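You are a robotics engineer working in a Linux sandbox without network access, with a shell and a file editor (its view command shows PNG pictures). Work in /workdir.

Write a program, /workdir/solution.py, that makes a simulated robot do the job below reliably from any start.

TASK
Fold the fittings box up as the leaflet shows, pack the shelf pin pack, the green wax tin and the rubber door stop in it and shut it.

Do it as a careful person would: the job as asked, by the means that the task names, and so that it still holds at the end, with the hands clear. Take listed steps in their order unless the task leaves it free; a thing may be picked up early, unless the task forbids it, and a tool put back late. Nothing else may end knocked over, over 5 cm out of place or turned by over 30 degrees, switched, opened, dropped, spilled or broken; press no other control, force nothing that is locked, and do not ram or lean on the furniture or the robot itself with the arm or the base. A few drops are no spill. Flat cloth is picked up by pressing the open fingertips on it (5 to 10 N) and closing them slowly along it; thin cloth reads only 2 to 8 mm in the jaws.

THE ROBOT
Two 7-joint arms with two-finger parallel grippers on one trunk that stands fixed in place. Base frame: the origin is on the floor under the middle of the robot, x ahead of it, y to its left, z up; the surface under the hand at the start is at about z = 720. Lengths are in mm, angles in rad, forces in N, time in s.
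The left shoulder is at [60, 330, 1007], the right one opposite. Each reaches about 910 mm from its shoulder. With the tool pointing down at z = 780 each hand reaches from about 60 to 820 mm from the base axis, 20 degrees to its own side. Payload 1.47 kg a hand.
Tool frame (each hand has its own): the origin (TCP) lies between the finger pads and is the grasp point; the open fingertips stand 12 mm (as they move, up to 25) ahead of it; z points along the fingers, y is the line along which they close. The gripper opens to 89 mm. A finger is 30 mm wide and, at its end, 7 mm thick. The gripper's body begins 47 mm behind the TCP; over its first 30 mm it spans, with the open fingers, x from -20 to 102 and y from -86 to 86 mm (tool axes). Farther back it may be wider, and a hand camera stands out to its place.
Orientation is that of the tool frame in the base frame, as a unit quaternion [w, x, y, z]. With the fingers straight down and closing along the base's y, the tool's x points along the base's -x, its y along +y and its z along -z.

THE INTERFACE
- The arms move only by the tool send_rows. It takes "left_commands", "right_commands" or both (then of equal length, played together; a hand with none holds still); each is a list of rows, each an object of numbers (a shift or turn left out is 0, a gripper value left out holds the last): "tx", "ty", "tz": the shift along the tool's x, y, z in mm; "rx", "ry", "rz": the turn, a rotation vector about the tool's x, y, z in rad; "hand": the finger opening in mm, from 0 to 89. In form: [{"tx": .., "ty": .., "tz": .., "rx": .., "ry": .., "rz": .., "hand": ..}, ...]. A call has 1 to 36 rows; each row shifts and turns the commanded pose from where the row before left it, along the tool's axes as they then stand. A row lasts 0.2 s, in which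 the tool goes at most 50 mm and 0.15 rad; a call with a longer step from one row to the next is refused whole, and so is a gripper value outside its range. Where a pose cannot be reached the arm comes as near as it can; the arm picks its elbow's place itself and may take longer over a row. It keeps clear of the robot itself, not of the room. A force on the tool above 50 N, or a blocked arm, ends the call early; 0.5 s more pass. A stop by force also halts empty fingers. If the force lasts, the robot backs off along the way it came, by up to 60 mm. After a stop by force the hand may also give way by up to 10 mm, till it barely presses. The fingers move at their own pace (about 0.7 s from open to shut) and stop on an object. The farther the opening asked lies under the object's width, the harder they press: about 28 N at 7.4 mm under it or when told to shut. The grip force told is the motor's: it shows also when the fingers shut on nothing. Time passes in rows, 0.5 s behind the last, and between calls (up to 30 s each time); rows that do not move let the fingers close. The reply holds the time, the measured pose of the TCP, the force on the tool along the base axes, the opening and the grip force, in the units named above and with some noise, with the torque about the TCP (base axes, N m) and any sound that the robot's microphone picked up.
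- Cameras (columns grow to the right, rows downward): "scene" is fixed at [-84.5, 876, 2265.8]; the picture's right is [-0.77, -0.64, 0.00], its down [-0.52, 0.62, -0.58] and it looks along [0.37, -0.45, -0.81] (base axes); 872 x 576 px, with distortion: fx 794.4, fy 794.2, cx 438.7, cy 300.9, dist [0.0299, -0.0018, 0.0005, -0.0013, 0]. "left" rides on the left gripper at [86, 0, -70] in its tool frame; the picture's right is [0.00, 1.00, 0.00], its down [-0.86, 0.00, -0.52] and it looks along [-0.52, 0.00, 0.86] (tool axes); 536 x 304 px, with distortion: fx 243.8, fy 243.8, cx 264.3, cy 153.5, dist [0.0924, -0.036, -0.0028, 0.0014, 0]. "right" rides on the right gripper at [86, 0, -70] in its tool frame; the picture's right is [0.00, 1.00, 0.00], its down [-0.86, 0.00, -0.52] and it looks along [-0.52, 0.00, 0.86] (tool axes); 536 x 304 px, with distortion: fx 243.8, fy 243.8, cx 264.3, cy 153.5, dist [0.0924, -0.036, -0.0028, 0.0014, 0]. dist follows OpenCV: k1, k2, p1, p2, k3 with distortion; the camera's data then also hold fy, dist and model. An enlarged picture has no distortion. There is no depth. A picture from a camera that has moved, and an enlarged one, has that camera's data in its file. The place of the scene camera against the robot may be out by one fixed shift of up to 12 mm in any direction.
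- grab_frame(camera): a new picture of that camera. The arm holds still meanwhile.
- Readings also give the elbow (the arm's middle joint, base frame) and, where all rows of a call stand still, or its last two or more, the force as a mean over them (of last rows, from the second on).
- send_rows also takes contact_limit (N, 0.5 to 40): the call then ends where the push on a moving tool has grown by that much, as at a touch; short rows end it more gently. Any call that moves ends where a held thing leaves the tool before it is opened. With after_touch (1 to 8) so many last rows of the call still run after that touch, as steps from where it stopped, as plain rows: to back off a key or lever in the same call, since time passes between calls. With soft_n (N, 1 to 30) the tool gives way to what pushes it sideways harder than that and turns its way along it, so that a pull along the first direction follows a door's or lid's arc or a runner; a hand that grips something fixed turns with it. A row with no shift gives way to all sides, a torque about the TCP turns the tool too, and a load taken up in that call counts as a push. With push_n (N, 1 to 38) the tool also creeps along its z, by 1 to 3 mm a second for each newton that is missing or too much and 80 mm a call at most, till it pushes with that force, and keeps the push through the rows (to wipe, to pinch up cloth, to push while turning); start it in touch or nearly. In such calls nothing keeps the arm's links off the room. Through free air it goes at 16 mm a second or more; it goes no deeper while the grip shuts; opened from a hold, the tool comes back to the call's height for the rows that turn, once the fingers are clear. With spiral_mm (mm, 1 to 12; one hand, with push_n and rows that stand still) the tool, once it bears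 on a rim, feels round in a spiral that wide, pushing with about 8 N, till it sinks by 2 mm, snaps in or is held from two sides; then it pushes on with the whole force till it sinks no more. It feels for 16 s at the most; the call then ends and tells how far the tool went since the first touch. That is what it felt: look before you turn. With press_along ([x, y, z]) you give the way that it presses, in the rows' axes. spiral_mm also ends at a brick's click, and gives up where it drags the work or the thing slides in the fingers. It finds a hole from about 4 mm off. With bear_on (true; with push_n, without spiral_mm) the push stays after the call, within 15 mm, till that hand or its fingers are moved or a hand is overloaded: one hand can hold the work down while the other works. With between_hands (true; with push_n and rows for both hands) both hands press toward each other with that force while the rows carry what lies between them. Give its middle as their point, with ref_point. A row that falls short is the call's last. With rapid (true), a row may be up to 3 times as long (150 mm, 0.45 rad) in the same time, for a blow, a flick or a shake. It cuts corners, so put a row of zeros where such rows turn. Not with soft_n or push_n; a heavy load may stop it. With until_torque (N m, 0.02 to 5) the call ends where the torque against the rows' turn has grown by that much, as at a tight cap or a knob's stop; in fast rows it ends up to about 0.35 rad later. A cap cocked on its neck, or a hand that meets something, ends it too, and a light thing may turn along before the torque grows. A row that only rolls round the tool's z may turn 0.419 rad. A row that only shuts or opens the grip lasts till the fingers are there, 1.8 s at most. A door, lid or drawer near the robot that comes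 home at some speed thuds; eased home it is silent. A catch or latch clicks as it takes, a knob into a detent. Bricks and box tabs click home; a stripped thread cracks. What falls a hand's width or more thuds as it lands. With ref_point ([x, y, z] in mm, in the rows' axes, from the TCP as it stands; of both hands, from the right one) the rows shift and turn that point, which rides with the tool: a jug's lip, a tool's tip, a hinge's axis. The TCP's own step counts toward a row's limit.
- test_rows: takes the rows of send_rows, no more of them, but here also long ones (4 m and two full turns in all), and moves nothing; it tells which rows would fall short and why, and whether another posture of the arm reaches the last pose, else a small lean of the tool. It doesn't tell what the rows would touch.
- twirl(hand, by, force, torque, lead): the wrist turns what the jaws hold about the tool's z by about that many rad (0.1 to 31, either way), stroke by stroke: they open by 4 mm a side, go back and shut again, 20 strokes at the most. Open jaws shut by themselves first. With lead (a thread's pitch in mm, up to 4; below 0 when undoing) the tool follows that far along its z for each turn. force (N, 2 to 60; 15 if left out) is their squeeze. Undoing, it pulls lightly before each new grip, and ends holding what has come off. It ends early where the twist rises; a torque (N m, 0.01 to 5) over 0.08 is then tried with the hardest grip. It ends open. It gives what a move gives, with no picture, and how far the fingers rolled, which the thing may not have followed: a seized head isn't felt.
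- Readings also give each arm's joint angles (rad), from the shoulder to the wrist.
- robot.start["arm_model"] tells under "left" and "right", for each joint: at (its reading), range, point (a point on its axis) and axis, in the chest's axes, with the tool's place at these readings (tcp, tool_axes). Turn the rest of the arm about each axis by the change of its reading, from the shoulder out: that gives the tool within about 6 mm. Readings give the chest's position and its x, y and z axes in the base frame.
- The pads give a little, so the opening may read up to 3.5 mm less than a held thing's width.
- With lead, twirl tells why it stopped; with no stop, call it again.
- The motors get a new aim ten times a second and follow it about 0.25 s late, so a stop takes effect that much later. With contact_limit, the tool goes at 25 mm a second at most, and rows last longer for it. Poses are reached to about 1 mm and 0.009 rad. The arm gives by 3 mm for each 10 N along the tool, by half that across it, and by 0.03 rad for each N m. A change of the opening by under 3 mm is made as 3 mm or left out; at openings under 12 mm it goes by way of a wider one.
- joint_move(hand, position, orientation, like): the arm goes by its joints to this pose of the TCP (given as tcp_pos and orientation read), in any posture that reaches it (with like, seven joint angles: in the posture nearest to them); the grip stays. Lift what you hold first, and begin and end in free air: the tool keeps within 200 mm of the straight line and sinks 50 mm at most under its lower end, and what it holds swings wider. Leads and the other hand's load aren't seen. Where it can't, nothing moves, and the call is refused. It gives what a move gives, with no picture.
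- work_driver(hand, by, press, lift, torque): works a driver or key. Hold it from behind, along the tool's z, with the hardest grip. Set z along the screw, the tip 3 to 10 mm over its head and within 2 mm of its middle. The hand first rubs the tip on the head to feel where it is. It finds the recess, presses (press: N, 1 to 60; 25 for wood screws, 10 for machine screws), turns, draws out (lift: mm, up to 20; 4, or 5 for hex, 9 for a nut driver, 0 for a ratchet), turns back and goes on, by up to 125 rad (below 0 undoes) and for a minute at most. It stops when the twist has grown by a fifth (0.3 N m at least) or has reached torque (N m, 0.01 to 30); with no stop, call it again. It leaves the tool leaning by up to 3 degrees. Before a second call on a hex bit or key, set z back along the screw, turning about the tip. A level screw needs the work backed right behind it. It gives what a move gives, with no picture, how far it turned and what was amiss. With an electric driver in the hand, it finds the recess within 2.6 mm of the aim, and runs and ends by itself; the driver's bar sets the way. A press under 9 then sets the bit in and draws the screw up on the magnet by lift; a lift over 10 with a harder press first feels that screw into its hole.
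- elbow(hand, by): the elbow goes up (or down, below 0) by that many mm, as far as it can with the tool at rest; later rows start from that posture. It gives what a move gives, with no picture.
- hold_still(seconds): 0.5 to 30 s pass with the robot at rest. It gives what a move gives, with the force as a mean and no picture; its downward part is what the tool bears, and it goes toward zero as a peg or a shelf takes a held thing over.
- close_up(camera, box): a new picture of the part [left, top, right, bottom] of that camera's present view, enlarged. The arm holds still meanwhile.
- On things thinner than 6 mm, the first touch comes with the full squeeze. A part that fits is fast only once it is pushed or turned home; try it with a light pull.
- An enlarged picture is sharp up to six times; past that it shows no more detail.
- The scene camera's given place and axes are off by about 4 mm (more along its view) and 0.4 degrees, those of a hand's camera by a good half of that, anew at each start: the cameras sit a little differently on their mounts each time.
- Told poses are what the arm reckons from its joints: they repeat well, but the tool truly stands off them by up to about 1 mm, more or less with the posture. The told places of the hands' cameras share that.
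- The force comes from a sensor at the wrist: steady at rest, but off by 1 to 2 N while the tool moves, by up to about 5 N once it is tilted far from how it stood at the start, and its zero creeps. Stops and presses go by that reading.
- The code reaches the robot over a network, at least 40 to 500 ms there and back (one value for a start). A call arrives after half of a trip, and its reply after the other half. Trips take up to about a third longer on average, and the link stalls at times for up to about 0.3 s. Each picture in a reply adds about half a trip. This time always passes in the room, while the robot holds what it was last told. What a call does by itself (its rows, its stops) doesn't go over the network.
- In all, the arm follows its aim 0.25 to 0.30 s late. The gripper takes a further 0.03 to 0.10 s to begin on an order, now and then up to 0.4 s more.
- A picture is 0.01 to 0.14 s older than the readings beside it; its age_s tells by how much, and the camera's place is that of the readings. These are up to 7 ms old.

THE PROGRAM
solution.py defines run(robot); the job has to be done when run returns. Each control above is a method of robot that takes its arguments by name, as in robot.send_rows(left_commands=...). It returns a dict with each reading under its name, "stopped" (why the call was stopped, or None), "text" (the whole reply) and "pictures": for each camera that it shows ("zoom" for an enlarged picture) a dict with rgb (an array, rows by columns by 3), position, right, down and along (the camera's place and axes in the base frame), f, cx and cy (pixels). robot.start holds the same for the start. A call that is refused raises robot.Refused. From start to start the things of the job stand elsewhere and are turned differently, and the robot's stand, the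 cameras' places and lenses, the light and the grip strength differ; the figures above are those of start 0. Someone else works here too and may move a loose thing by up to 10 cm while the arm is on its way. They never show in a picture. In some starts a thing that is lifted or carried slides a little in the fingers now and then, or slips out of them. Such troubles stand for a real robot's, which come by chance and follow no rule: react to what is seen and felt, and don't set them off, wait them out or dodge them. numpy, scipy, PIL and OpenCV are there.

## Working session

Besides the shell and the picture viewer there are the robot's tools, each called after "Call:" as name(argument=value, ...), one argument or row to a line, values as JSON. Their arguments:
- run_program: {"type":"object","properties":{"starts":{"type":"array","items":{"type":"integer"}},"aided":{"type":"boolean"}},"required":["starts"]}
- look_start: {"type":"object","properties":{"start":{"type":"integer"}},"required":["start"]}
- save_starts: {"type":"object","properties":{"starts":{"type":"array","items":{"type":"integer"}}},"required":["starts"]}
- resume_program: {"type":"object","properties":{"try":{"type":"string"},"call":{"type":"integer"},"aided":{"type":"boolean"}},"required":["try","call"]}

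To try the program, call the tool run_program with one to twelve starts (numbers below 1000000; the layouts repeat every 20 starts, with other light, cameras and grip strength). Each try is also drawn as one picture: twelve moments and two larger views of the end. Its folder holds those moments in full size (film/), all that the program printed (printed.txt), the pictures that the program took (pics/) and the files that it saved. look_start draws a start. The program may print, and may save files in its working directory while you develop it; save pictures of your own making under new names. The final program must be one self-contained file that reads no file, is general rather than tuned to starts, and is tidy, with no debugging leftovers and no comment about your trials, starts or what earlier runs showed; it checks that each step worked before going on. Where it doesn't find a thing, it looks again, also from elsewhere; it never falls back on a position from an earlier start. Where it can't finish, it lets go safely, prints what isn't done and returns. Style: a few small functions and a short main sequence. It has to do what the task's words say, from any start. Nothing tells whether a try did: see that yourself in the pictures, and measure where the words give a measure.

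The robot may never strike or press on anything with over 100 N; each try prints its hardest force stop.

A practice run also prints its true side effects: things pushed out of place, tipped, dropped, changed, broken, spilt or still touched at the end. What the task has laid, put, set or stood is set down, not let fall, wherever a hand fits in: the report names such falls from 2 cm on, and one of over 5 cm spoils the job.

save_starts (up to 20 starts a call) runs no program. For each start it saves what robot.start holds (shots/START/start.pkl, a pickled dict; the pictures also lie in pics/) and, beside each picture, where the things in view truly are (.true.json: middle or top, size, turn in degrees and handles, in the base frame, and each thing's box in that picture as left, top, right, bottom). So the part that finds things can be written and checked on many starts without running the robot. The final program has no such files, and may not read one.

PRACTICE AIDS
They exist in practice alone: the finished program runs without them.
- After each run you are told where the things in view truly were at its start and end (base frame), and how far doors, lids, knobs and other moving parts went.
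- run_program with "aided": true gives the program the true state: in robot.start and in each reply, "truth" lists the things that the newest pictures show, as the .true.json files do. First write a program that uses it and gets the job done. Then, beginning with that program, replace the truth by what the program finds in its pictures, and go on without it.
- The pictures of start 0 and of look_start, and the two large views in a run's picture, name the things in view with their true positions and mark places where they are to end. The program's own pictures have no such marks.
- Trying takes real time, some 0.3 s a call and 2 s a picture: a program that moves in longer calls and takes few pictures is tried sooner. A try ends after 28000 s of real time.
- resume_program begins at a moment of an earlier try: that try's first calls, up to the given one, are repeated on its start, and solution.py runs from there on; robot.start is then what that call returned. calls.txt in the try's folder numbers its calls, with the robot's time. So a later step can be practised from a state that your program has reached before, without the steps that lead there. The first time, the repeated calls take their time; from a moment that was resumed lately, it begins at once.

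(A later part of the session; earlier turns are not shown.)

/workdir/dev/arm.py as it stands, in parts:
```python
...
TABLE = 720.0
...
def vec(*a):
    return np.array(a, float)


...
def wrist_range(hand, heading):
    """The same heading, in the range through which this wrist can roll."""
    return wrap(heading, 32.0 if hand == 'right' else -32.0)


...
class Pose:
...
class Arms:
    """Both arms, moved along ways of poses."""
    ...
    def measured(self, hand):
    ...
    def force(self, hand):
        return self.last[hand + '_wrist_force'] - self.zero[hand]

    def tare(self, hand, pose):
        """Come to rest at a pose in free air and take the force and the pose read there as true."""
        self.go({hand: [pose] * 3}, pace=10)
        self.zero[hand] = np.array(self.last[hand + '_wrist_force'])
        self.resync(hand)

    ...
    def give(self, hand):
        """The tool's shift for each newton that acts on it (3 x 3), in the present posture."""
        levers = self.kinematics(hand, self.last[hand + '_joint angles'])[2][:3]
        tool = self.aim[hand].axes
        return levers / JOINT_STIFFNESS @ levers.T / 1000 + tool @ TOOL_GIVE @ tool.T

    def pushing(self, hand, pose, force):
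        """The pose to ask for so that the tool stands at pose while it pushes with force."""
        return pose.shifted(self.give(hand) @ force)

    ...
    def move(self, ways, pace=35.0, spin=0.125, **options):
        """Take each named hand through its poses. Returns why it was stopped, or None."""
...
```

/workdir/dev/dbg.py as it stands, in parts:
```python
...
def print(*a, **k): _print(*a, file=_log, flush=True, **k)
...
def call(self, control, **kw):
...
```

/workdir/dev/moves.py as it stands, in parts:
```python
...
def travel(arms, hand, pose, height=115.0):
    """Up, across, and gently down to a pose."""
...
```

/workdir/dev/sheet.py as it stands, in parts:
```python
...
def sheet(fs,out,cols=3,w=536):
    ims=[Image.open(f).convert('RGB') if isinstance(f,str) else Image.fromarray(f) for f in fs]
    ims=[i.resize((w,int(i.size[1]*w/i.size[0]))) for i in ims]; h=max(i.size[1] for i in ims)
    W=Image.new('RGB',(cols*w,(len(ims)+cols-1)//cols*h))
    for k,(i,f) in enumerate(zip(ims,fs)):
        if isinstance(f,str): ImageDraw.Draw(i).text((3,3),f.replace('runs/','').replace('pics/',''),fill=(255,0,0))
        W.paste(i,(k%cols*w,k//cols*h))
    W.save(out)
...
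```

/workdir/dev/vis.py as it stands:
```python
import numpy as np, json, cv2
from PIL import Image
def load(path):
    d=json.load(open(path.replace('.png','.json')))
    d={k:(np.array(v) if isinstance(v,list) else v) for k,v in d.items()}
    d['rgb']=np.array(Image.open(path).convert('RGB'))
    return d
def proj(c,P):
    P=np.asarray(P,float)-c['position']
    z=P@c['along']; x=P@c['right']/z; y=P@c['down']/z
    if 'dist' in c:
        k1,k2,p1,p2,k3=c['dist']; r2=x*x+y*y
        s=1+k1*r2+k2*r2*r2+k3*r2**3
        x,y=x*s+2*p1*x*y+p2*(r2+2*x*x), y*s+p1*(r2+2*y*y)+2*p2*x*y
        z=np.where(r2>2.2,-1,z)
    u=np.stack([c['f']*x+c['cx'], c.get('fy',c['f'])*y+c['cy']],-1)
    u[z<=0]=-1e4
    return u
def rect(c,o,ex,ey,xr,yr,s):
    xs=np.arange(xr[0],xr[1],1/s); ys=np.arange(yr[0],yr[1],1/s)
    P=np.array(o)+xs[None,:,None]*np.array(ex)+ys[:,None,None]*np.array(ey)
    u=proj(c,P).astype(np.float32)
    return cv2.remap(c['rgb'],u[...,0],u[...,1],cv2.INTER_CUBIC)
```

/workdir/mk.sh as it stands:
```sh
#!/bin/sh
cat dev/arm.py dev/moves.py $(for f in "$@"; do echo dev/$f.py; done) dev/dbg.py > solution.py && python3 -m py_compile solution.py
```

View /workdir/runs/074_start15/pics/106_right.png

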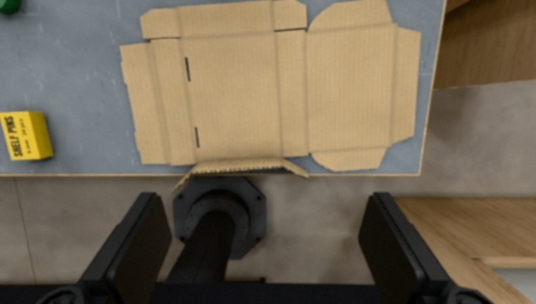

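```bash
cd /workdir && cat dev/lay.py; python3 dev/lay.py | cut -c1-220; ls shots | head -50; ls shots/0 shots/0/pics; cat dev/off.py dev/t4.py dev/sheet.py
```

```text
import json,glob,numpy as np,cv2
def truth(s):
    T={}
    for f in sorted(glob.glob(f'shots/{s}/pics/*.true.json')):
        d=json.load(open(f)); d=d if isinstance(d,list) else d.get('things',d)
        for t in d: T.setdefault(t['name']+('' if 'cushion' not in t['name'] and 'divider' not in t['name'] else str(t['centre'])),t)
    return T
if __name__=='__main__':
    print(list(truth(0).values())[0])
    for s in range(20):
        T=truth(s); o=[]
        for n in ('fittings box','shelf pin pack','green wax tin','rubber door stop'):
            t=T.get(n); o.append(f"{n.split()[-1]}({t['centre'][0]:.0f},{t['centre'][1]:.0f},{t['yaw']%360:.0f})" if t else n+'?')
        oth=[(n.split('[')[0],int(t['centre'][0]),int(t['centre'][1])) for n,t in T.items() if 'fittings' not in n and n not in ('shelf pin pack','green wax tin','rubber door stop')]
        print(s,' '.join(o),sorted(oth,key=lambda a:a[2])[:2])
{'name': 'fittings box', 'centre': [583.0, -12.0, 722.0], 'size': [203.0, 153.0, 3.0], 'yaw': -151.0, 'tilt': 0, 'foot_top_z': [720.0, 723.0], 'box': [-11, 71, 82, 186]}
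0 box(583,-12,209) pack(444,225,140) tin(554,244,333) stop(631,231,260) [('watch cushion', 513, 420), ('watch cushion', 433, 420)]
1 box(538,-135,203) pack(634,244,9) tin(458,93,343) stop(559,119,356) [('watch cushion', 433, 370), ('watch cushion', 513, 370)]
2 box(546,-156,222) pack(526,167,266) tin(596,117,168) stop(706,105,51) [('watch cushion', 433, 320), ('watch cushion', 513, 320)]
3 box(575,-118,167) pack(508,137,55) tin(618,196,175) stop(671,111,129) [('watch cushion', 513, 320), ('watch cushion', 433, 320)]
4 box(555,-185,179) pack(597,177,134) tin(422,172,300) stop(457,62,137) [('watch cushion', 513, 320), ('watch cushion', 433, 320)]
5 box(606,-271,213) pack(453,151,316) tin(508,-48,109) stop(540,103,329) [('watch cushion', 513, 270), ('watch cushion', 433, 270)]
6 box(570,-200,138) pack(466,224,266) tin(495,107,203) stop(605,175,129) []
7 box(529,-193,206) pack(536,47,252) tin(590,141,277) stop(423,-34,11) [('watch cushion', 593, 220), ('ring pad', 673, 220)]
8 box(563,-130,188) pack(653,256,158) tin(443,236,208) stop(737,77,216) [('watch cushion', 433, 420)]
9 box(549,-128,218) pack(640,123,145) tin(544,151,338) stop(432,158,213) [('watch cushion', 433, 370), ('watch cushion', 513, 370)]
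10 box(585,-53,194) pack(443,193,151) tin(627,265,248) stop(700,134,247) [('watch cushion', 433, 370), ('watch cushion', 513, 370)]
11 box(555,-116,204) pack(438,127,346) tin(625,112,50) stop(528,71,77) [('watch cushion', 433, 270), ('watch cushion', 513, 270)]
12 box(550,-233,177) pack(697,147,344) tin(442,46,243) stop(620,56,173) [('watch cushion', 433, 220), ('watch cushion', 513, 220)]
13 box(526,-115,211) pack(468,147,344) tin(601,111,359) stop(663,174,178) [('watch cushion', 513, 320), ('watch cushion', 433, 320)]
14 box(567,-125,167) pack(667,194,146) tin(421,196,324) stop(545,135,40) [('watch cushion', 433, 320), ('watch cushion', 513, 320)]
15 box(592,-46,193) pack(488,175,3) tin(695,179,252) stop(739,300,87) [('watch cushion', 483, 420), ('watch cushion', 563, 420)]
16 box(592,-165,193) pack(422,158,59) tin(619,153,218) stop(621,244,327) [('watch cushion', 433, 320), ('watch cushion', 513, 320)]
17 box(563,-133,193) pack(563,199,195) tin(697,119,305) stop(479,114,163) [('watch cushion', 433, 270), ('watch cushion', 513, 270)]
18 box(608,-254,224) pack(568,54,164) tin(425,180,332) stop(728,185,208) [('watch cushion', 513, 270), ('watch cushion', 433, 270)]
19 box(608,-225,199) pack(480,125,52) tin(459,9,209) stop(673,178,243) [('watch cushion', 513, 270), ('watch cushion', 593, 270)]
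0
1
10
11
12
13
14
15
16
17
18
19
2
3
4
5
6
7
8
9
shots/0:
pics
start.pkl

shots/0/pics:
000_left.json
000_left.png
000_left.true.json
000_right.json
000_right.png
000_right.true.json
000_scene.json
000_scene.png
000_scene.true.json
"""offline helpers"""
import sys,glob,json,re,time; sys.path.insert(0,'dev')
src=''.join(open(f'dev/{f}.py').read() for f in ('arm','moves','see'))
exec(src)
from vis import load
from sheet import sheet
np.set_printoptions(precision=1,suppress=True,linewidth=200)
NM={'near':'right','far':'left'}
def tname(n):
    n=n.replace('near','right').replace('far','left').replace('wing','lid wing').replace('flap','lid flap'); return 'fittings box '+n
def shots(d):
    ps=sorted(p for p in glob.glob(d+'/pics/*.png') if '/000_' not in p); ts=sorted(glob.glob(d+'/truth_*.json'))
    return [(p,json.load(open(t))) for p,t in zip(ps,ts)]
def tfolds(T): return {n:T.get(tname(n),{}).get('now',0) for n in PANELS if n!='base'}
def overlay(c,v,box,folds):
    im=cv2.undistort(c['rgb'],np.array([[c['f'],0,c['cx']],[0,c['fy'],c['cy']],[0,0,1]]),np.array(c['dist']),None,None)
    im=cv2.resize(im,None,fx=2,fy=2,interpolation=cv2.INTER_CUBIC)
    for k in panel_corners(folds):
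        cv2.polylines(im,[cv2.convexHull(np.int32((v.pixels(box.world(k))+0.5)*16))],True,(255,0,0),1,cv2.LINE_AA,4)
    return im
from off import *
ims=[]
for d in sys.argv[1:]:
  for p,T in shots(d)[-2:]:
    c=load(p); t0=time.time(); v=View(c); tf=tfolds(T); t=T['fittings box']
    folds={n:90 for n in tf}
    box,f=fit_box(v,Box(*(np.array(t['centre'][:2])+[4,-4]),t['yaw']+1),folds,['back wall','lid'])
    print(p[5:],'err',box.origin[:2]-t['centre'][:2],f"{wrap(box.yaw-t['yaw']):.1f}",{n:(round(f[n],1),round(tf[n],1)) for n in ['back wall','lid']},f'{time.time()-t0:.1f}s')
    ims.append(overlay(c,v,box,f))
sheet(ims[:4],'view/s.png',2,800)
import sys
from PIL import Image, ImageDraw
def sheet(fs,out,cols=3,w=536):
    ims=[Image.open(f).convert('RGB') if isinstance(f,str) else Image.fromarray(f) for f in fs]
    ims=[i.resize((w,int(i.size[1]*w/i.size[0]))) for i in ims]; h=max(i.size[1] for i in ims)
    W=Image.new('RGB',(cols*w,(len(ims)+cols-1)//cols*h))
    for k,(i,f) in enumerate(zip(ims,fs)):
        if isinstance(f,str): ImageDraw.Draw(i).text((3,3),f.replace('runs/','').replace('pics/',''),fill=(255,0,0))
        W.paste(i,(k%cols*w,k//cols*h))
    W.save(out)
if __name__=='__main__': sheet(sys.argv[3:],'view/s.png',int(sys.argv[1]),int(sys.argv[2]))
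```

```bash
cd /workdir && cat dev/vis.py && cat > dev/t5.py <<'E'
from off import *
def ortho(c,x0=300,x1=900,y0=-800,y1=500,s=1.0,z=720):
    xs,ys=np.meshgrid(np.arange(x1,x0,-s),np.arange(y1,y0,-s),indexing='ij')
    P=np.dstack([xs,ys,np.full(xs.shape,z)]).reshape(-1,3)-c['position']
    q=P@np.array([c['right'],c['down'],c['along']]).T
    K=np.array([[c['f'],0,c['cx']],[0,c['fy'],c['cy']],[0,0,1]])
    n=q[:,:2]/q[:,2:]; k1,k2,p1,p2,k3=c['dist']; r2=(n**2).sum(1,keepdims=True)
    d=n*(1+k1*r2+k2*r2**2)
    u=(d*[c['f'],c['fy']]+[c['cx'],c['cy']]).reshape(*xs.shape,2).astype(np.float32)
    im=cv2.remap(c['rgb'],u,None,cv2.INTER_LINEAR)
    for x in range(x0,x1,100): cv2.line(im,(0,int((x1-x)/s)),(15,int((x1-x)/s)),(255,0,0)); cv2.putText(im,str(x),(16,int((x1-x)/s)+4),0,0.5,(255,0,0))
    for y in range(y0,y1,100): cv2.line(im,(int((y1-y)/s),0),(int((y1-y)/s),15),(255,0,0)); cv2.putText(im,str(y),(int((y1-y)/s)-15,30),0,0.5,(255,0,0))
    return im
if __name__=='__main__':
    ims=[]
    for s in map(int,sys.argv[1:]):
        im=ortho(load(f'shots/{s}/pics/000_scene.png'),s=1.5); cv2.putText(im,str(s),(60,380),0,1,(255,255,0),2); ims.append(im)
    sheet(ims,'view/s.png',2,866)
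E
python3 dev/t5.py 0 2 9 15 12 18
```

```text
import numpy as np, json, cv2
from PIL import Image
def load(path):
    d=json.load(open(path.replace('.png','.json')))
    d={k:(np.array(v) if isinstance(v,list) else v) for k,v in d.items()}
    d['rgb']=np.array(Image.open(path).convert('RGB'))
    return d
def proj(c,P):
    P=np.asarray(P,float)-c['position']
    z=P@c['along']; x=P@c['right']/z; y=P@c['down']/z
    if 'dist' in c:
        k1,k2,p1,p2,k3=c['dist']; r2=x*x+y*y
        s=1+k1*r2+k2*r2*r2+k3*r2**3
        x,y=x*s+2*p1*x*y+p2*(r2+2*x*x), y*s+p1*(r2+2*y*y)+2*p2*x*y
        z=np.where(r2>2.2,-1,z)
    u=np.stack([c['f']*x+c['cx'], c.get('fy',c['f'])*y+c['cy']],-1)
    u[z<=0]=-1e4
    return u
def rect(c,o,ex,ey,xr,yr,s):
    xs=np.arange(xr[0],xr[1],1/s); ys=np.arange(yr[0],yr[1],1/s)
    P=np.array(o)+xs[None,:,None]*np.array(ex)+ys[:,None,None]*np.array(ey)
    u=proj(c,P).astype(np.float32)
    return cv2.remap(c['rgb'],u[...,0],u[...,1],cv2.INTER_CUBIC)
```

View /workdir/view/s.png

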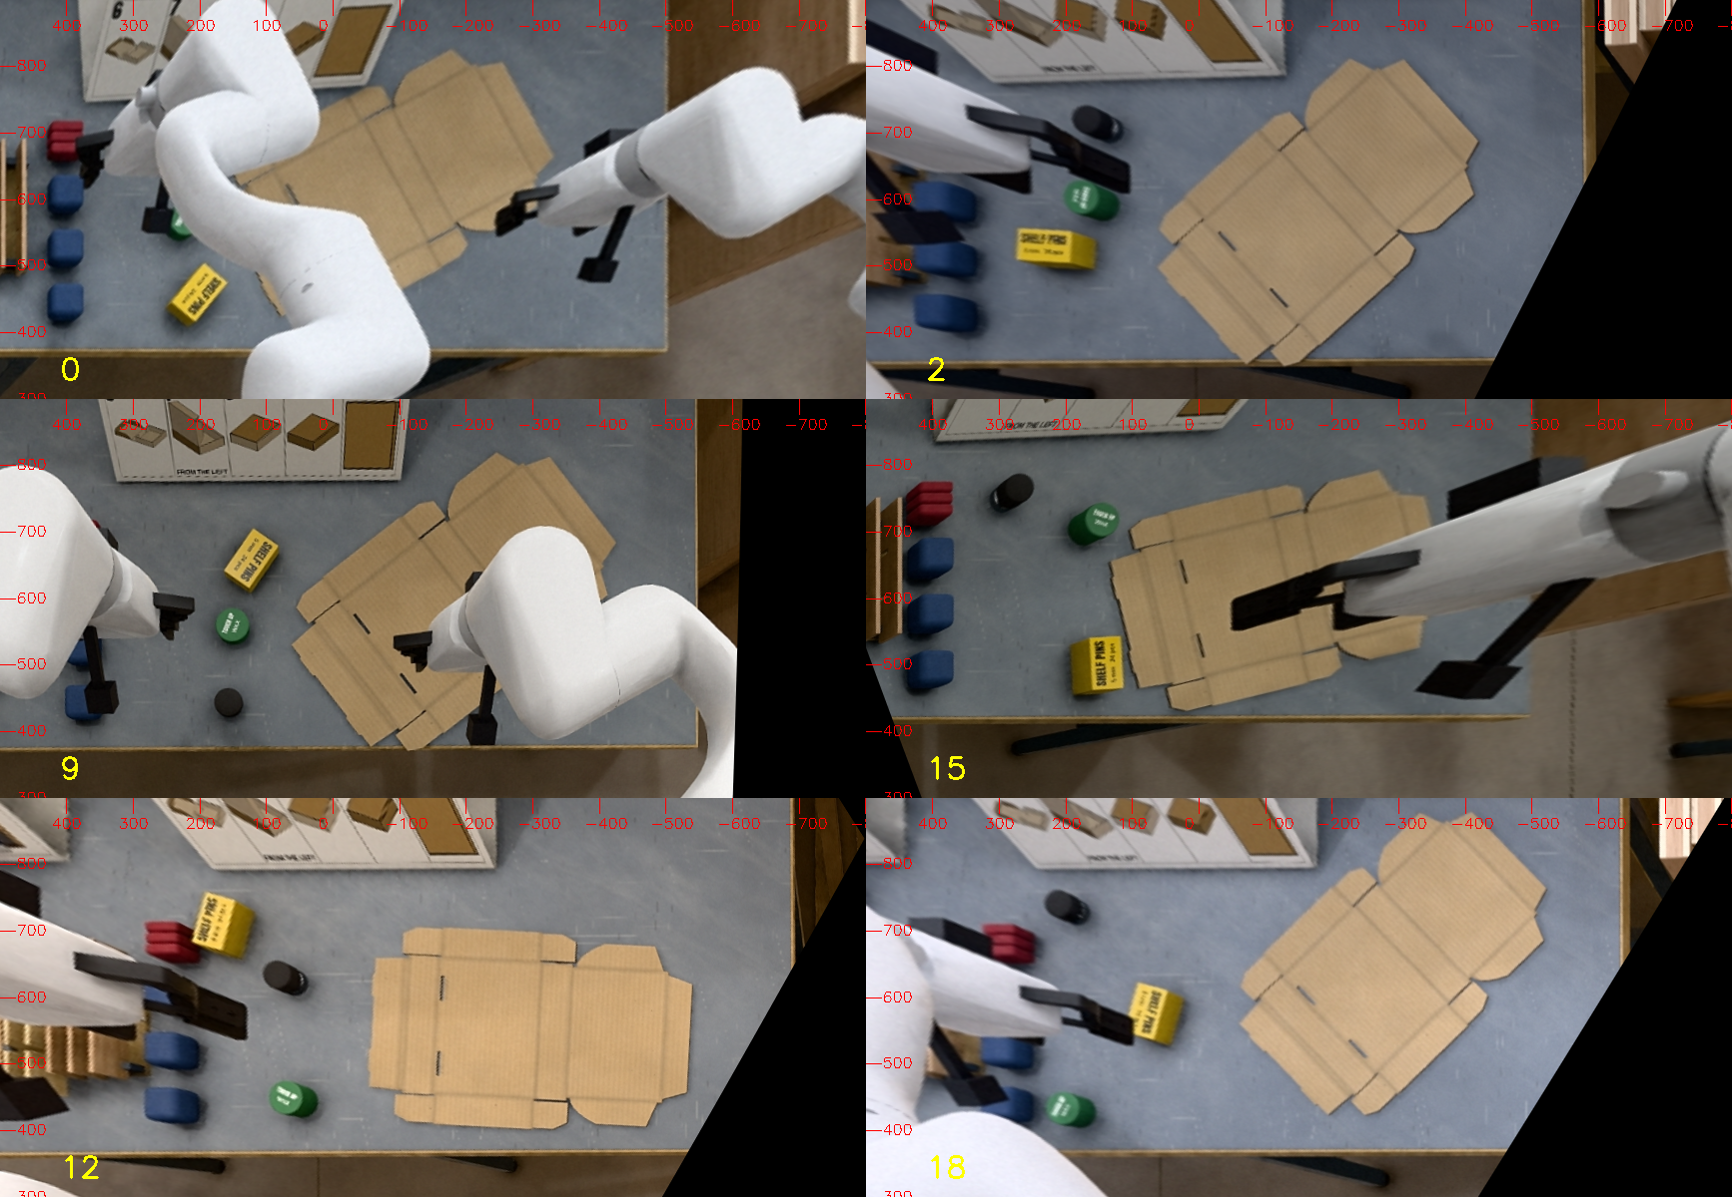

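```bash
cd /workdir && cat > dev/e.py <<'E'


def run(robot):
    arms = Arms(robot)
    h = 'right'
    for x in (372, 376, 379, 382, 385, 390, 400, 420):
        P = lambda dx, z, y: Pose(vec(x + dx, y, TABLE + z), wrist_range(h, 273), vec(0, 0), 0.0)
        travel(arms, h, P(0, 20, -400))
        out = []
        for rep in range(6):
            y = -400 + 7 * rep
            arms.tare(h, P(0, 6, y))
            s1 = arms.move({h: [arms.pushing(h, P(0, -0.5, y), -4 * Z)] * 3}, pace=4)
            z, f = arms.measured(h).tip[2] - TABLE, arms.force(h)[2]
            s2 = arms.move({h: [arms.pushing(h, P(7, z, y), vec(3, 0, -3))]}, pace=2)
            out.append(f"z{z:.1f} f{f:.0f} " + ' '.join(re.search(r'at (\d+) N', s).group(0) + t for s, t in ((s1, 'v'), (s2, 's')) if s))
        print('RES', x, out)
E
./mk.sh e
```

```text
(no output)
```

Call:
run_program(
  starts=[9],
  aided=true,
)

```text
start 9: the program ran to its end; ended at 306 s after 175 calls; force stops 10, the hardest at 84 N; side effects: none; picture: runs/075_start9/film.png
truly, at the start (base frame, mm): fittings box middle [549.0, -128.0, 722.0], turned -142.0 degrees; shelf pin pack middle [640.0, 123.0, 733.0], turned 145.0 degrees; fittings box inside top [550.0, -130.0, 723.0], turned -142.0 degrees; green wax tin middle [544.0, 151.0, 732.0], turned -22.0 degrees; rubber door stop middle [432.0, 158.0, 735.0], turned -147.0 degrees; fittings box right front ear middle [388.0, -124.0, 722.0], turned to -0.0 degrees (shut 90.0, open 0.0); fittings box right side middle [450.0, -204.0, 722.0], turned to -0.0 degrees (shut 90.0, open 0.0); fittings box front wall middle [488.0, -50.0, 722.0], turned to -0.0 degrees (shut 90.0, open 0.0); fittings box wall top middle [472.0, -29.0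, 722.0], turned to 0.0 degrees (shut 90.0, open 0.0); fittings box inner wall middle [456.0, -9.0, 722.0], turned to 0.0 degrees (shut 90.0, open 0.0); fittings box right back ear middle [511.0, -282.0, 722.0], turned to 0.0 degrees (shut 90.0, open 0.0); watch cushion middle [433.0, 370.0, 737.0], turned -90.0 degrees; watch cushion middle [513.0, 370.0, 737.0], turned -90.0 degrees; fittings box back wall middle [609.0, -207.0, 722.0], turned to -0.1 degrees (shut 90.0, open 0.0); watch cushion middle [593.0, 370.0, 737.0], turned -90.0 degrees; fittings box left front ear middle [584.0, 28.0, 722.0], turned to -0.0 degrees (shut 90.0, open 0.0)
truly, at the end (base frame, mm): fittings box middle [549.0, -128.0, 722.0], turned -142.0 degrees; shelf pin pack middle [640.0, 123.0, 733.0], turned 145.0 degrees; fittings box inside top [550.0, -130.0, 723.0], turned -142.0 degrees; green wax tin middle [544.0, 151.0, 732.0], turned -22.0 degrees; rubber door stop middle [432.0, 158.0, 735.0], turned -147.0 degrees; fittings box right back ear middle [511.0, -282.0, 722.0], turned to 0.0 degrees (shut 90.0, open 0.0); fittings box right lid wing middle [578.0, -353.0, 721.0], turned to 0.0 degrees (shut 90.0, open 0.0); fittings box right side middle [450.0, -204.0, 722.0], turned to -0.0 degrees (shut 90.0, open 0.0); fittings box back wall middle [609.0, -207.0, 722.0], turned to -0.1 degrees (shut 90.0, open 0.0); fittings box right front ear middle [388.0, -124.0, 722.0], turned to -0.0 degrees (shut 90.0, open 0.0); fittings box lid middle [667.0, -281.0, 721.0], turned to 0.1 degrees (shut 90.0, open 0.0); fittings box lid flap middle [721.0, -352.0, 721.0], turned to -0.0 degrees (shut 90.0, open 0.0); watch cushion middle [433.0, 370.0, 737.0], turned -90.0 degrees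; watch cushion middle [513.0, 370.0, 737.0], turned -90.0 degrees; fittings box front wall middle [488.0, -50.0, 722.0], turned to -0.0 degrees (shut 90.0, open 0.0); watch cushion middle [593.0, 370.0, 737.0], turned -90.0 degrees
truly, parts that move: fittings box right front ear turns from 90 (shut) to 0 (open) degrees: -0 at the start, -0 to -0 on the way, -0 at the end; fittings box right side turns from 90 (shut) to 0 (open) degrees: -0 at the start, -0 to -0 on the way, -0 at the end; fittings box front wall turns from 90 (shut) to 0 (open) degrees: -0 at the start, -0 to -0 on the way, -0 at the end; fittings box wall top turns from 90 (shut) to 0 (open) degrees: 0 at the start, 0 to 0 on the way, 0 at the end; fittings box inner wall turns from 90 (shut) to 0 (open) degrees: 0 at the start, 0 to 0 on the way, 0 at the end; fittings box right back ear turns from 90 (shut) to 0 (open) degrees: 0 at the start, 0 to 0 on the way, 0 at the end; fittings box back wall turns from 90 (shut) to 0 (open) degrees: -0.1 at the start, -0.1 to -0.1 on the way, -0.1 at the end; fittings box left front ear turns from 90 (shut) to 0 (open) degrees: -0 at the start, -0 to -0 on the way, -0 at the end
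```

```bash
cd /workdir && grep RES $(ls -d runs/* | tail -1)/log.txt
```

```text
RES 372 ['z0.0 f12 ', 'z-0.1 f13 ', 'z0.2 f8 ', 'z0.0 f14 ', 'z0.0 f15 at 51 Ns', 'z-0.1 f14 ']
RES 376 ['z-0.1 f15 at 74 Ns', 'z-0.1 f4 at 84 Nv', 'z0.1 f13 ', 'z0.1 f12 ', 'z-0.1 f14 ', 'z0.3 f11 ']
RES 379 ['z0.2 f15 at 51 Ns', 'z0.0 f11 ', 'z-0.1 f11 ', 'z0.0 f12 ', 'z0.2 f14 ', 'z0.0 f19 at 51 Ns']
RES 382 ['z0.1 f9 ', 'z0.0 f12 ', 'z0.1 f14 at 60 Ns', 'z-0.1 f11 ', 'z0.1 f0 at 50 Nv', 'z-0.1 f11 ']
RES 385 ['z0.1 f11 ', 'z0.0 f11 ', 'z0.4 f-0 at 50 Nv', 'z-0.1 f10 ', 'z-0.1 f10 ', 'z0.0 f12 ']
RES 390 ['z0.3 f10 ', 'z0.1 f7 ', 'z0.0 f10 ', 'z0.0 f8 ', 'z0.1 f0 at 50 Nv', 'z0.0 f7 ']
RES 400 ['z-0.1 f13 at 50 Ns', 'z0.0 f7 ', 'z0.0 f7 ', 'z0.0 f9 ', 'z-0.1 f10 ', 'z-0.1 f9 ']
RES 420 ['z0.0 f8 ', 'z0.0 f8 ', 'z-0.1 f8 ', 'z0.1 f5 ', 'z0.0 f8 ', 'z-0.1 f8 ']
```

```bash
cd /workdir && cat > dev/e.py <<'E'


def run(robot):
    arms = Arms(robot)
    h = 'right'
    for name, x, y0, z0, lean, f0, pace in (('flat', 380, -400, 0, (0, 0), 4, 4), ('slow light', 380, -400, 0, (0, 0), 0, 1), ('leanx', 380, -400, 0, (4, 0), 4, 4), ('leany', 380, -400, 0, (0, 3), 4, 4),
                                 ('leanxy', 380, -400, 0, (4, 2), 4, 4), ('card', 450, -200, 3, (0, 0), 4, 4), ('far', 560, -480, 0, (0, 0), 4, 4)):
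        P = lambda dx, z, y: Pose(vec(x + dx, y, TABLE + z + z0), wrist_range(h, 273), vec(*lean), 0.0)
        travel(arms, h, P(0, 20, y0))
        out = []
        for rep in range(12):
            y = y0 + 1 * rep
            arms.tare(h, P(0, 6, y))
            s1 = arms.move({h: [arms.pushing(h, P(0, -0.5, y), -f0 * Z)] * 3}, pace=pace)
            z, f = arms.measured(h).tip[2] - TABLE - z0, arms.force(h)[2]
            if rep == 0:
                print('RES', arms.last['text'][:600].replace('\n', ' | '), arms.give(h).round(2).tolist())
                for _ in range(3):
                    arms.call('hold_still', seconds=1); print('RES still', arms.force(h))
            s2 = arms.move({h: [arms.pushing(h, P(7, z, y), vec(3, 0, -3) * f0 / 4)]}, pace=2)
            out.append(f"z{z:.1f} f{f:.0f}/{arms.force(h)[2]:.0f}" + ' '.join(re.search(r'at (\d+) N', s).group(0) + t for s, t in ((s1, 'v'), (s2, 's')) if s))
        print('RES', name, out)
E
./mk.sh e
```

```text
(no output)
```

Call:
run_program(
  starts=[9],
)

```text
start 9: the program ran to its end; ended at 522 s after 300 calls; force stops 7, the hardest at 53 N; side effects: none; picture: runs/076_start9/film.png
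truly, at the start (base frame, mm): fittings box middle [549.0, -128.0, 722.0], turned -142.0 degrees; shelf pin pack middle [640.0, 123.0, 733.0], turned 145.0 degrees; fittings box inside top [550.0, -130.0, 723.0], turned -142.0 degrees; green wax tin middle [544.0, 151.0, 732.0], turned -22.0 degrees; rubber door stop middle [432.0, 158.0, 735.0], turned -147.0 degrees; fittings box right front ear middle [388.0, -124.0, 722.0], turned to -0.0 degrees (shut 90.0, open 0.0); fittings box right side middle [450.0, -204.0, 722.0], turned to -0.0 degrees (shut 90.0, open 0.0); fittings box front wall middle [488.0, -50.0, 722.0], turned to -0.0 degrees (shut 90.0, open 0.0); fittings box wall top middle [472.0, -29.0, 722.0], turned to 0.0 degrees (shut 90.0, open 0.0); fittings box inner wall middle [456.0, -9.0, 722.0], turned to 0.0 degrees (shut 90.0, open 0.0); fittings box right back ear middle [511.0, -282.0, 722.0], turned to 0.0 degrees (shut 90.0, open 0.0); watch cushion middle [433.0, 370.0, 737.0], turned -90.0 degrees; watch cushion middle [513.0, 370.0, 737.0], turned -90.0 degrees; fittings box back wall middle [609.0, -207.0, 722.0], turned to -0.1 degrees (shut 90.0, open 0.0); watch cushion middle [593.0, 370.0, 737.0], turned -90.0 degrees; fittings box left front ear middle [584.0, 28.0, 722.0], turned to -0.0 degrees (shut 90.0, open 0.0)
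truly, at the end (base frame, mm): fittings box middle [608.0, -126.0, 722.0], turned -142.0 degrees; shelf pin pack middle [640.0, 123.0, 733.0], turned 145.0 degrees; fittings box inside top [609.0, -127.0, 723.0], turned -142.0 degrees; green wax tin middle [544.0, 151.0, 732.0], turned -22.0 degrees; rubber door stop middle [432.0, 158.0, 735.0], turned -147.0 degrees; fittings box right lid wing middle [638.0, -351.0, 722.0], turned to 0.0 degrees (shut 90.0, open 0.0); fittings box right back ear middle [571.0, -279.0, 722.0], turned to 0.0 degrees (shut 90.0, open 0.0); fittings box lid flap middle [782.0, -349.0, 722.0], turned to 0.0 degrees (shut 90.0, open 0.0); fittings box lid middle [727.0, -278.0, 722.0], turned to 0.0 degrees (shut 90.0, open 0.0); fittings box right side middle [510.0, -202.0, 722.0], turned to -0.0 degrees (shut 90.0, open 0.0); fittings box back wall middle [669.0, -204.0, 722.0], turned to -0.0 degrees (shut 90.0, open 0.0); watch cushion middle [433.0, 370.0, 737.0], turned -90.0 degrees; watch cushion middle [513.0, 370.0, 737.0], turned -90.0 degrees; watch cushion middle [593.0, 370.0, 737.0], turned -90.0 degrees; short divider middle [565.0, 440.0, 753.0], turned 0.0 degrees; fittings box left lid wing middle [819.0, -211.0, 722.0], turned to 0.0 degrees (shut 90.0, open 0.0)
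truly, parts that move: fittings box right front ear turns from 90 (shut) to 0 (open) degrees: -0 at the start, -0 to 0.2 on the way, 0.2 at the end; fittings box right side turns from 90 (shut) to 0 (open) degrees: -0 at the start, -0 to -0 on the way, -0 at the end; fittings box front wall turns from 90 (shut) to 0 (open) degrees: -0 at the start, -0 to -0 on the way, 0 at the end; fittings box wall top turns from 90 (shut) to 0 (open) degrees: 0 at the start, 0 to 0 on the way, -0 at the end; fittings box inner wall turns from 90 (shut) to 0 (open) degrees: 0 at the start, 0 to 0 on the way, -0 at the end; fittings box right back ear turns from 90 (shut) to 0 (open) degrees: 0 at the start, 0 to 0 on the way, 0 at the end; fittings box back wall turns from 90 (shut) to 0 (open) degrees: -0.1 at the start, -0.1 to -0 on the way, -0 at the end; fittings box left front ear turns from 90 (shut) to 0 (open) degrees: -0 at the start, -0 to -0 on the way, 0 at the end
```

```bash
cd /workdir && grep RES $(ls -d runs/* | tail -1)/log.txt
```

```text
RES t: 14.8 | left_tcp_pos: [471.3, 239.0, 1021.5] | left_orientation: [0.001, 0.0, 1.0, 0.0] | left_wrist_force: [0.0, -0.2, -0.2] | left_mean force: [-0.04, -0.06, -0.2] | left_moment: [0.02, -0.02, 0.01] | left_opening: 88.7 | left_grasp_force: 0.1 | left_joint angles: [1.328, -0.367, -0.967, 2.077, -0.312, 1.292, -2.658] | left_elbow: [83.0, 415.0, 1291.0] | right_tcp_pos: [379.5, -400.5, 744.3] | right_orientation: [0.0, 0.724, -0.69, 0.0] | right_wrist_force: [-3.7, -1.5, 11.1] | right_mean force: [-3.93, -1.71, 10.97] | right_moment: [0.01, 0.17, 0.06] | right_opening: 0.0 | right_grasp_force: 22.9 | right_joint angles: [-1 [[0.49, -0.05, 0.15], [-0.05, 0.43, -0.04], [0.15, -0.04, 0.37]]
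RES still [-4.  -1.7 11. ]
RES still [-3.7 -1.7 10.9]
RES still [-3.9 -1.8 11.1]
RES flat ['z0.0 f11/6', 'z-0.1 f11/1', 'z0.1 f10/0at 53 Ns', 'z0.0 f11/6', 'z-0.2 f13/6', 'z-0.1 f10/7', 'z0.1 f13/0', 'z-0.1 f2/6at 53 Nv', 'z0.0 f8/6', 'z0.1 f14/0', 'z0.1 f12/-0', 'z0.1 f2/6at 50 Nv']
RES t: 88.5 | left_tcp_pos: [471.4, 239.0, 1021.5] | left_orientation: [0.001, 0.0, 1.0, 0.0] | left_wrist_force: [0.0, 0.0, 0.0] | left_mean force: [0.01, 0.04, 0.07] | left_moment: [-0.01, -0.01, 0.0] | left_opening: 88.7 | left_grasp_force: 0.0 | left_joint angles: [1.328, -0.367, -0.967, 2.077, -0.312, 1.292, -2.66] | left_elbow: [83.0, 415.0, 1291.0] | right_tcp_pos: [379.3, -400.1, 744.3] | right_orientation: [0.001, 0.725, -0.688, -0.002] | right_wrist_force: [-2.3, -0.6, 3.9] | right_mean force: [-2.11, -0.67, 3.88] | right_moment: [0.06, 0.05, -0.02] | right_opening: 0.0 | right_grasp_force: 22.1 | right_joint angles: [-1 [[0.5, -0.05, 0.15], [-0.05, 0.42, -0.05], [0.15, -0.05, 0.38]]
RES still [-2.3 -0.4  4. ]
RES still [-2.5 -0.3  3.8]
RES still [-2.2 -0.1  4. ]
RES slow light ['z0.0 f4/1', 'z-0.1 f5/0', 'z0.0 f2/0', 'z0.2 f5/-0', 'z0.0 f3/1', 'z-0.1 f1/0', 'z0.1 f0/0', 'z0.1 f-0/-0', 'z-0.1 f4/-0', 'z0.1 f3/-0', 'z0.1 f6/0', 'z0.0 f1/-0']
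RES t: 167.5 | left_tcp_pos: [471.3, 239.1, 1021.5] | left_orientation: [0.001, 0.0, 1.0, 0.0] | left_wrist_force: [-0.2, 0.0, 0.2] | left_mean force: [-0.1, -0.06, 0.14] | left_moment: [-0.01, -0.04, 0.01] | left_opening: 88.7 | left_grasp_force: 0.2 | left_joint angles: [1.328, -0.367, -0.965, 2.077, -0.312, 1.292, -2.66] | left_elbow: [83.0, 415.0, 1291.0] | right_tcp_pos: [382.2, -399.8, 744.5] | right_orientation: [0.025, 0.724, -0.688, -0.027] | right_wrist_force: [-4.3, 1.8, 11.3] | right_mean force: [-4.25, 1.75, 11.18] | right_moment: [-0.05, 0.21, -0.04] | right_opening: 0.0 | right_grasp_force: 22.3 | right_joint angles [[0.54, 0.0, 0.18], [0.0, 0.38, -0.01], [0.18, -0.01, 0.39]]
RES still [-4.8  2.5 11.9]
RES still [-4.7  2.6 11.9]
RES still [-4.8  2.5 11.9]
RES leanx ['z0.3 f12/5', 'z0.4 f10/0', 'z0.5 f11/0', 'z0.2 f10/1', 'z0.5 f6/2', 'z0.3 f9/1', 'z0.2 f8/6', 'z0.5 f15/8', 'z0.4 f10/-0', 'z0.4 f10/7', 'z0.4 f10/1', 'z0.4 f12/8']
RES t: 240.4 | left_tcp_pos: [471.5, 238.9, 1021.5] | left_orientation: [0.001, 0.0, 1.0, 0.0] | left_wrist_force: [0.0, -0.2, 0.0] | left_moment: [0.02, -0.01, 0.0] | left_opening: 88.7 | left_grasp_force: 0.1 | left_joint angles: [1.326, -0.367, -0.965, 2.077, -0.312, 1.292, -2.66] | left_elbow: [83.0, 415.0, 1291.0] | right_tcp_pos: [379.9, -398.7, 745.0] | right_orientation: [0.019, 0.726, -0.687, 0.019] | right_wrist_force: [1.0, -0.8, -0.4] | right_moment: [0.12, 0.17, 0.0] | right_opening: 0.0 | right_grasp_force: 22.9 | right_joint angles: [-1.635, 0.407, 1.285, 2.691, -1.0, 0.529, 2.063] | right_elbow: [102.0, -462.9, 1 [[0.46, -0.04, 0.14], [-0.04, 0.45, -0.01], [0.14, -0.01, 0.37]]
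RES still [ 0.2 -0.1  0.1]
RES still [ 0.2 -0.3  0.1]
RES still [ 0.1 -0.3  0. ]
RES leany ['z0.8 f0/5at 50 Nv', 'z0.5 f13/7', 'z0.6 f9/3', 'z0.7 f9/0', 'z0.6 f8/0', 'z0.8 f10/6', 'z0.7 f14/5', 'z0.9 f-0/5at 50 Nv', 'z0.9 f1/5at 50 Nv', 'z0.6 f12/7', 'z0.8 f11/0', 'z0.6 f10/-0at 50 Ns']
RES t: 312.2 | left_tcp_pos: [471.3, 239.0, 1021.5] | left_orientation: [0.001, 0.0, 1.0, 0.0] | left_wrist_force: [-0.3, -0.2, -0.3] | left_mean force: [-0.18, -0.13, -0.26] | left_moment: [0.02, -0.05, 0.0] | left_opening: 88.7 | left_grasp_force: 0.0 | left_joint angles: [1.326, -0.365, -0.965, 2.077, -0.311, 1.292, -2.66] | left_elbow: [83.0, 415.0, 1291.0] | right_tcp_pos: [381.0, -399.2, 745.0] | right_orientation: [0.035, 0.724, -0.689, -0.014] | right_wrist_force: [-3.4, -3.1, 10.1] | right_mean force: [-3.14, -2.63, 9.84] | right_moment: [0.24, 0.17, 0.05] | right_opening: 0.0 | right_grasp_force: 22.3 | right_joint angle [[0.56, 0.0, 0.19], [0.0, 0.36, -0.0], [0.19, -0.0, 0.4]]
RES still [-4.  -1.9 10.9]
RES still [-4.1 -2.2 11. ]
RES still [-4.1 -2.  10.9]
RES leanxy ['z0.8 f11/5', 'z0.6 f9/5', 'z0.5 f10/5', 'z0.8 f8/0', 'z0.6 f7/5', 'z0.6 f11/6', 'z0.7 f9/0', 'z0.7 f7/-0', 'z0.8 f9/5', 'z0.6 f11/5', 'z0.6 f11/6', 'z0.7 f8/1']
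RES t: 386.4 | left_tcp_pos: [471.5, 238.9, 1021.5] | left_orientation: [0.001, 0.0, 1.0, 0.0] | left_wrist_force: [-0.1, -0.1, -0.1] | left_mean force: [-0.09, -0.1, -0.14] | left_moment: [0.01, -0.03, 0.0] | left_opening: 88.7 | left_grasp_force: 0.0 | left_joint angles: [1.325, -0.365, -0.963, 2.077, -0.311, 1.292, -2.662] | left_elbow: [83.0, 415.0, 1291.0] | right_tcp_pos: [449.8, -200.2, 747.0] | right_orientation: [-0.002, 0.724, -0.69, 0.002] | right_wrist_force: [0.3, -1.0, 4.7] | right_mean force: [-0.12, -1.07, 4.6] | right_moment: [0.06, 0.18, 0.03] | right_opening: 0.0 | right_grasp_force: 21.8 | right_joint angles: [ [[0.52, -0.03, 0.18], [-0.03, 0.51, 0.06], [0.18, 0.06, 0.43]]
RES still [-0.3 -0.6  5.2]
RES still [-0.3 -0.5  5.3]
RES still [-0.3 -0.4  5.2]
RES card ['z-0.3 f5/4', 'z-0.1 f4/-0', 'z-0.4 f3/4', 'z0.0 f5/3', 'z-0.4 f3/4', 'z-0.1 f6/1', 'z-0.3 f6/4', 'z-0.2 f4/0', 'z-0.1 f4/0', 'z-0.1 f5/1', 'z-0.5 f4/4', 'z-2.0 f-0/5']
RES t: 460.2 | left_tcp_pos: [471.5, 238.6, 1021.4] | left_orientation: [0.001, 0.0, 1.0, 0.0] | left_wrist_force: [0.2, -0.1, -0.4] | left_mean force: [0.12, -0.34, -0.35] | left_moment: [0.01, 0.02, 0.0] | left_opening: 88.7 | left_grasp_force: 0.0 | left_joint angles: [1.325, -0.363, -0.963, 2.077, -0.309, 1.292, -2.662] | left_elbow: [82.8, 414.0, 1292.0] | right_tcp_pos: [559.9, -480.0, 744.2] | right_orientation: [-0.001, 0.723, -0.691, 0.001] | right_wrist_force: [-0.2, -0.2, 4.9] | right_mean force: [0.04, -0.27, 4.63] | right_moment: [0.09, 0.22, -0.02] | right_opening: 0.0 | right_grasp_force: 22.4 | right_joint angles:  [[0.47, 0.04, 0.23], [0.04, 0.68, -0.04], [0.23, -0.04, 0.54]]
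RES still [-1.3  0.5  5.9]
RES still [-1.   0.6  5.9]
RES still [-1.1  0.6  5.9]
RES far ['z-0.1 f6/3', 'z-0.2 f3/3', 'z0.0 f7/3', 'z-0.2 f6/4', 'z-0.2 f4/3', 'z0.0 f4/3', 'z0.0 f5/1', 'z-0.1 f5/4', 'z-0.2 f5/2', 'z-0.2 f5/3', 'z-0.1 f6/4', 'z0.0 f4/-0']
```

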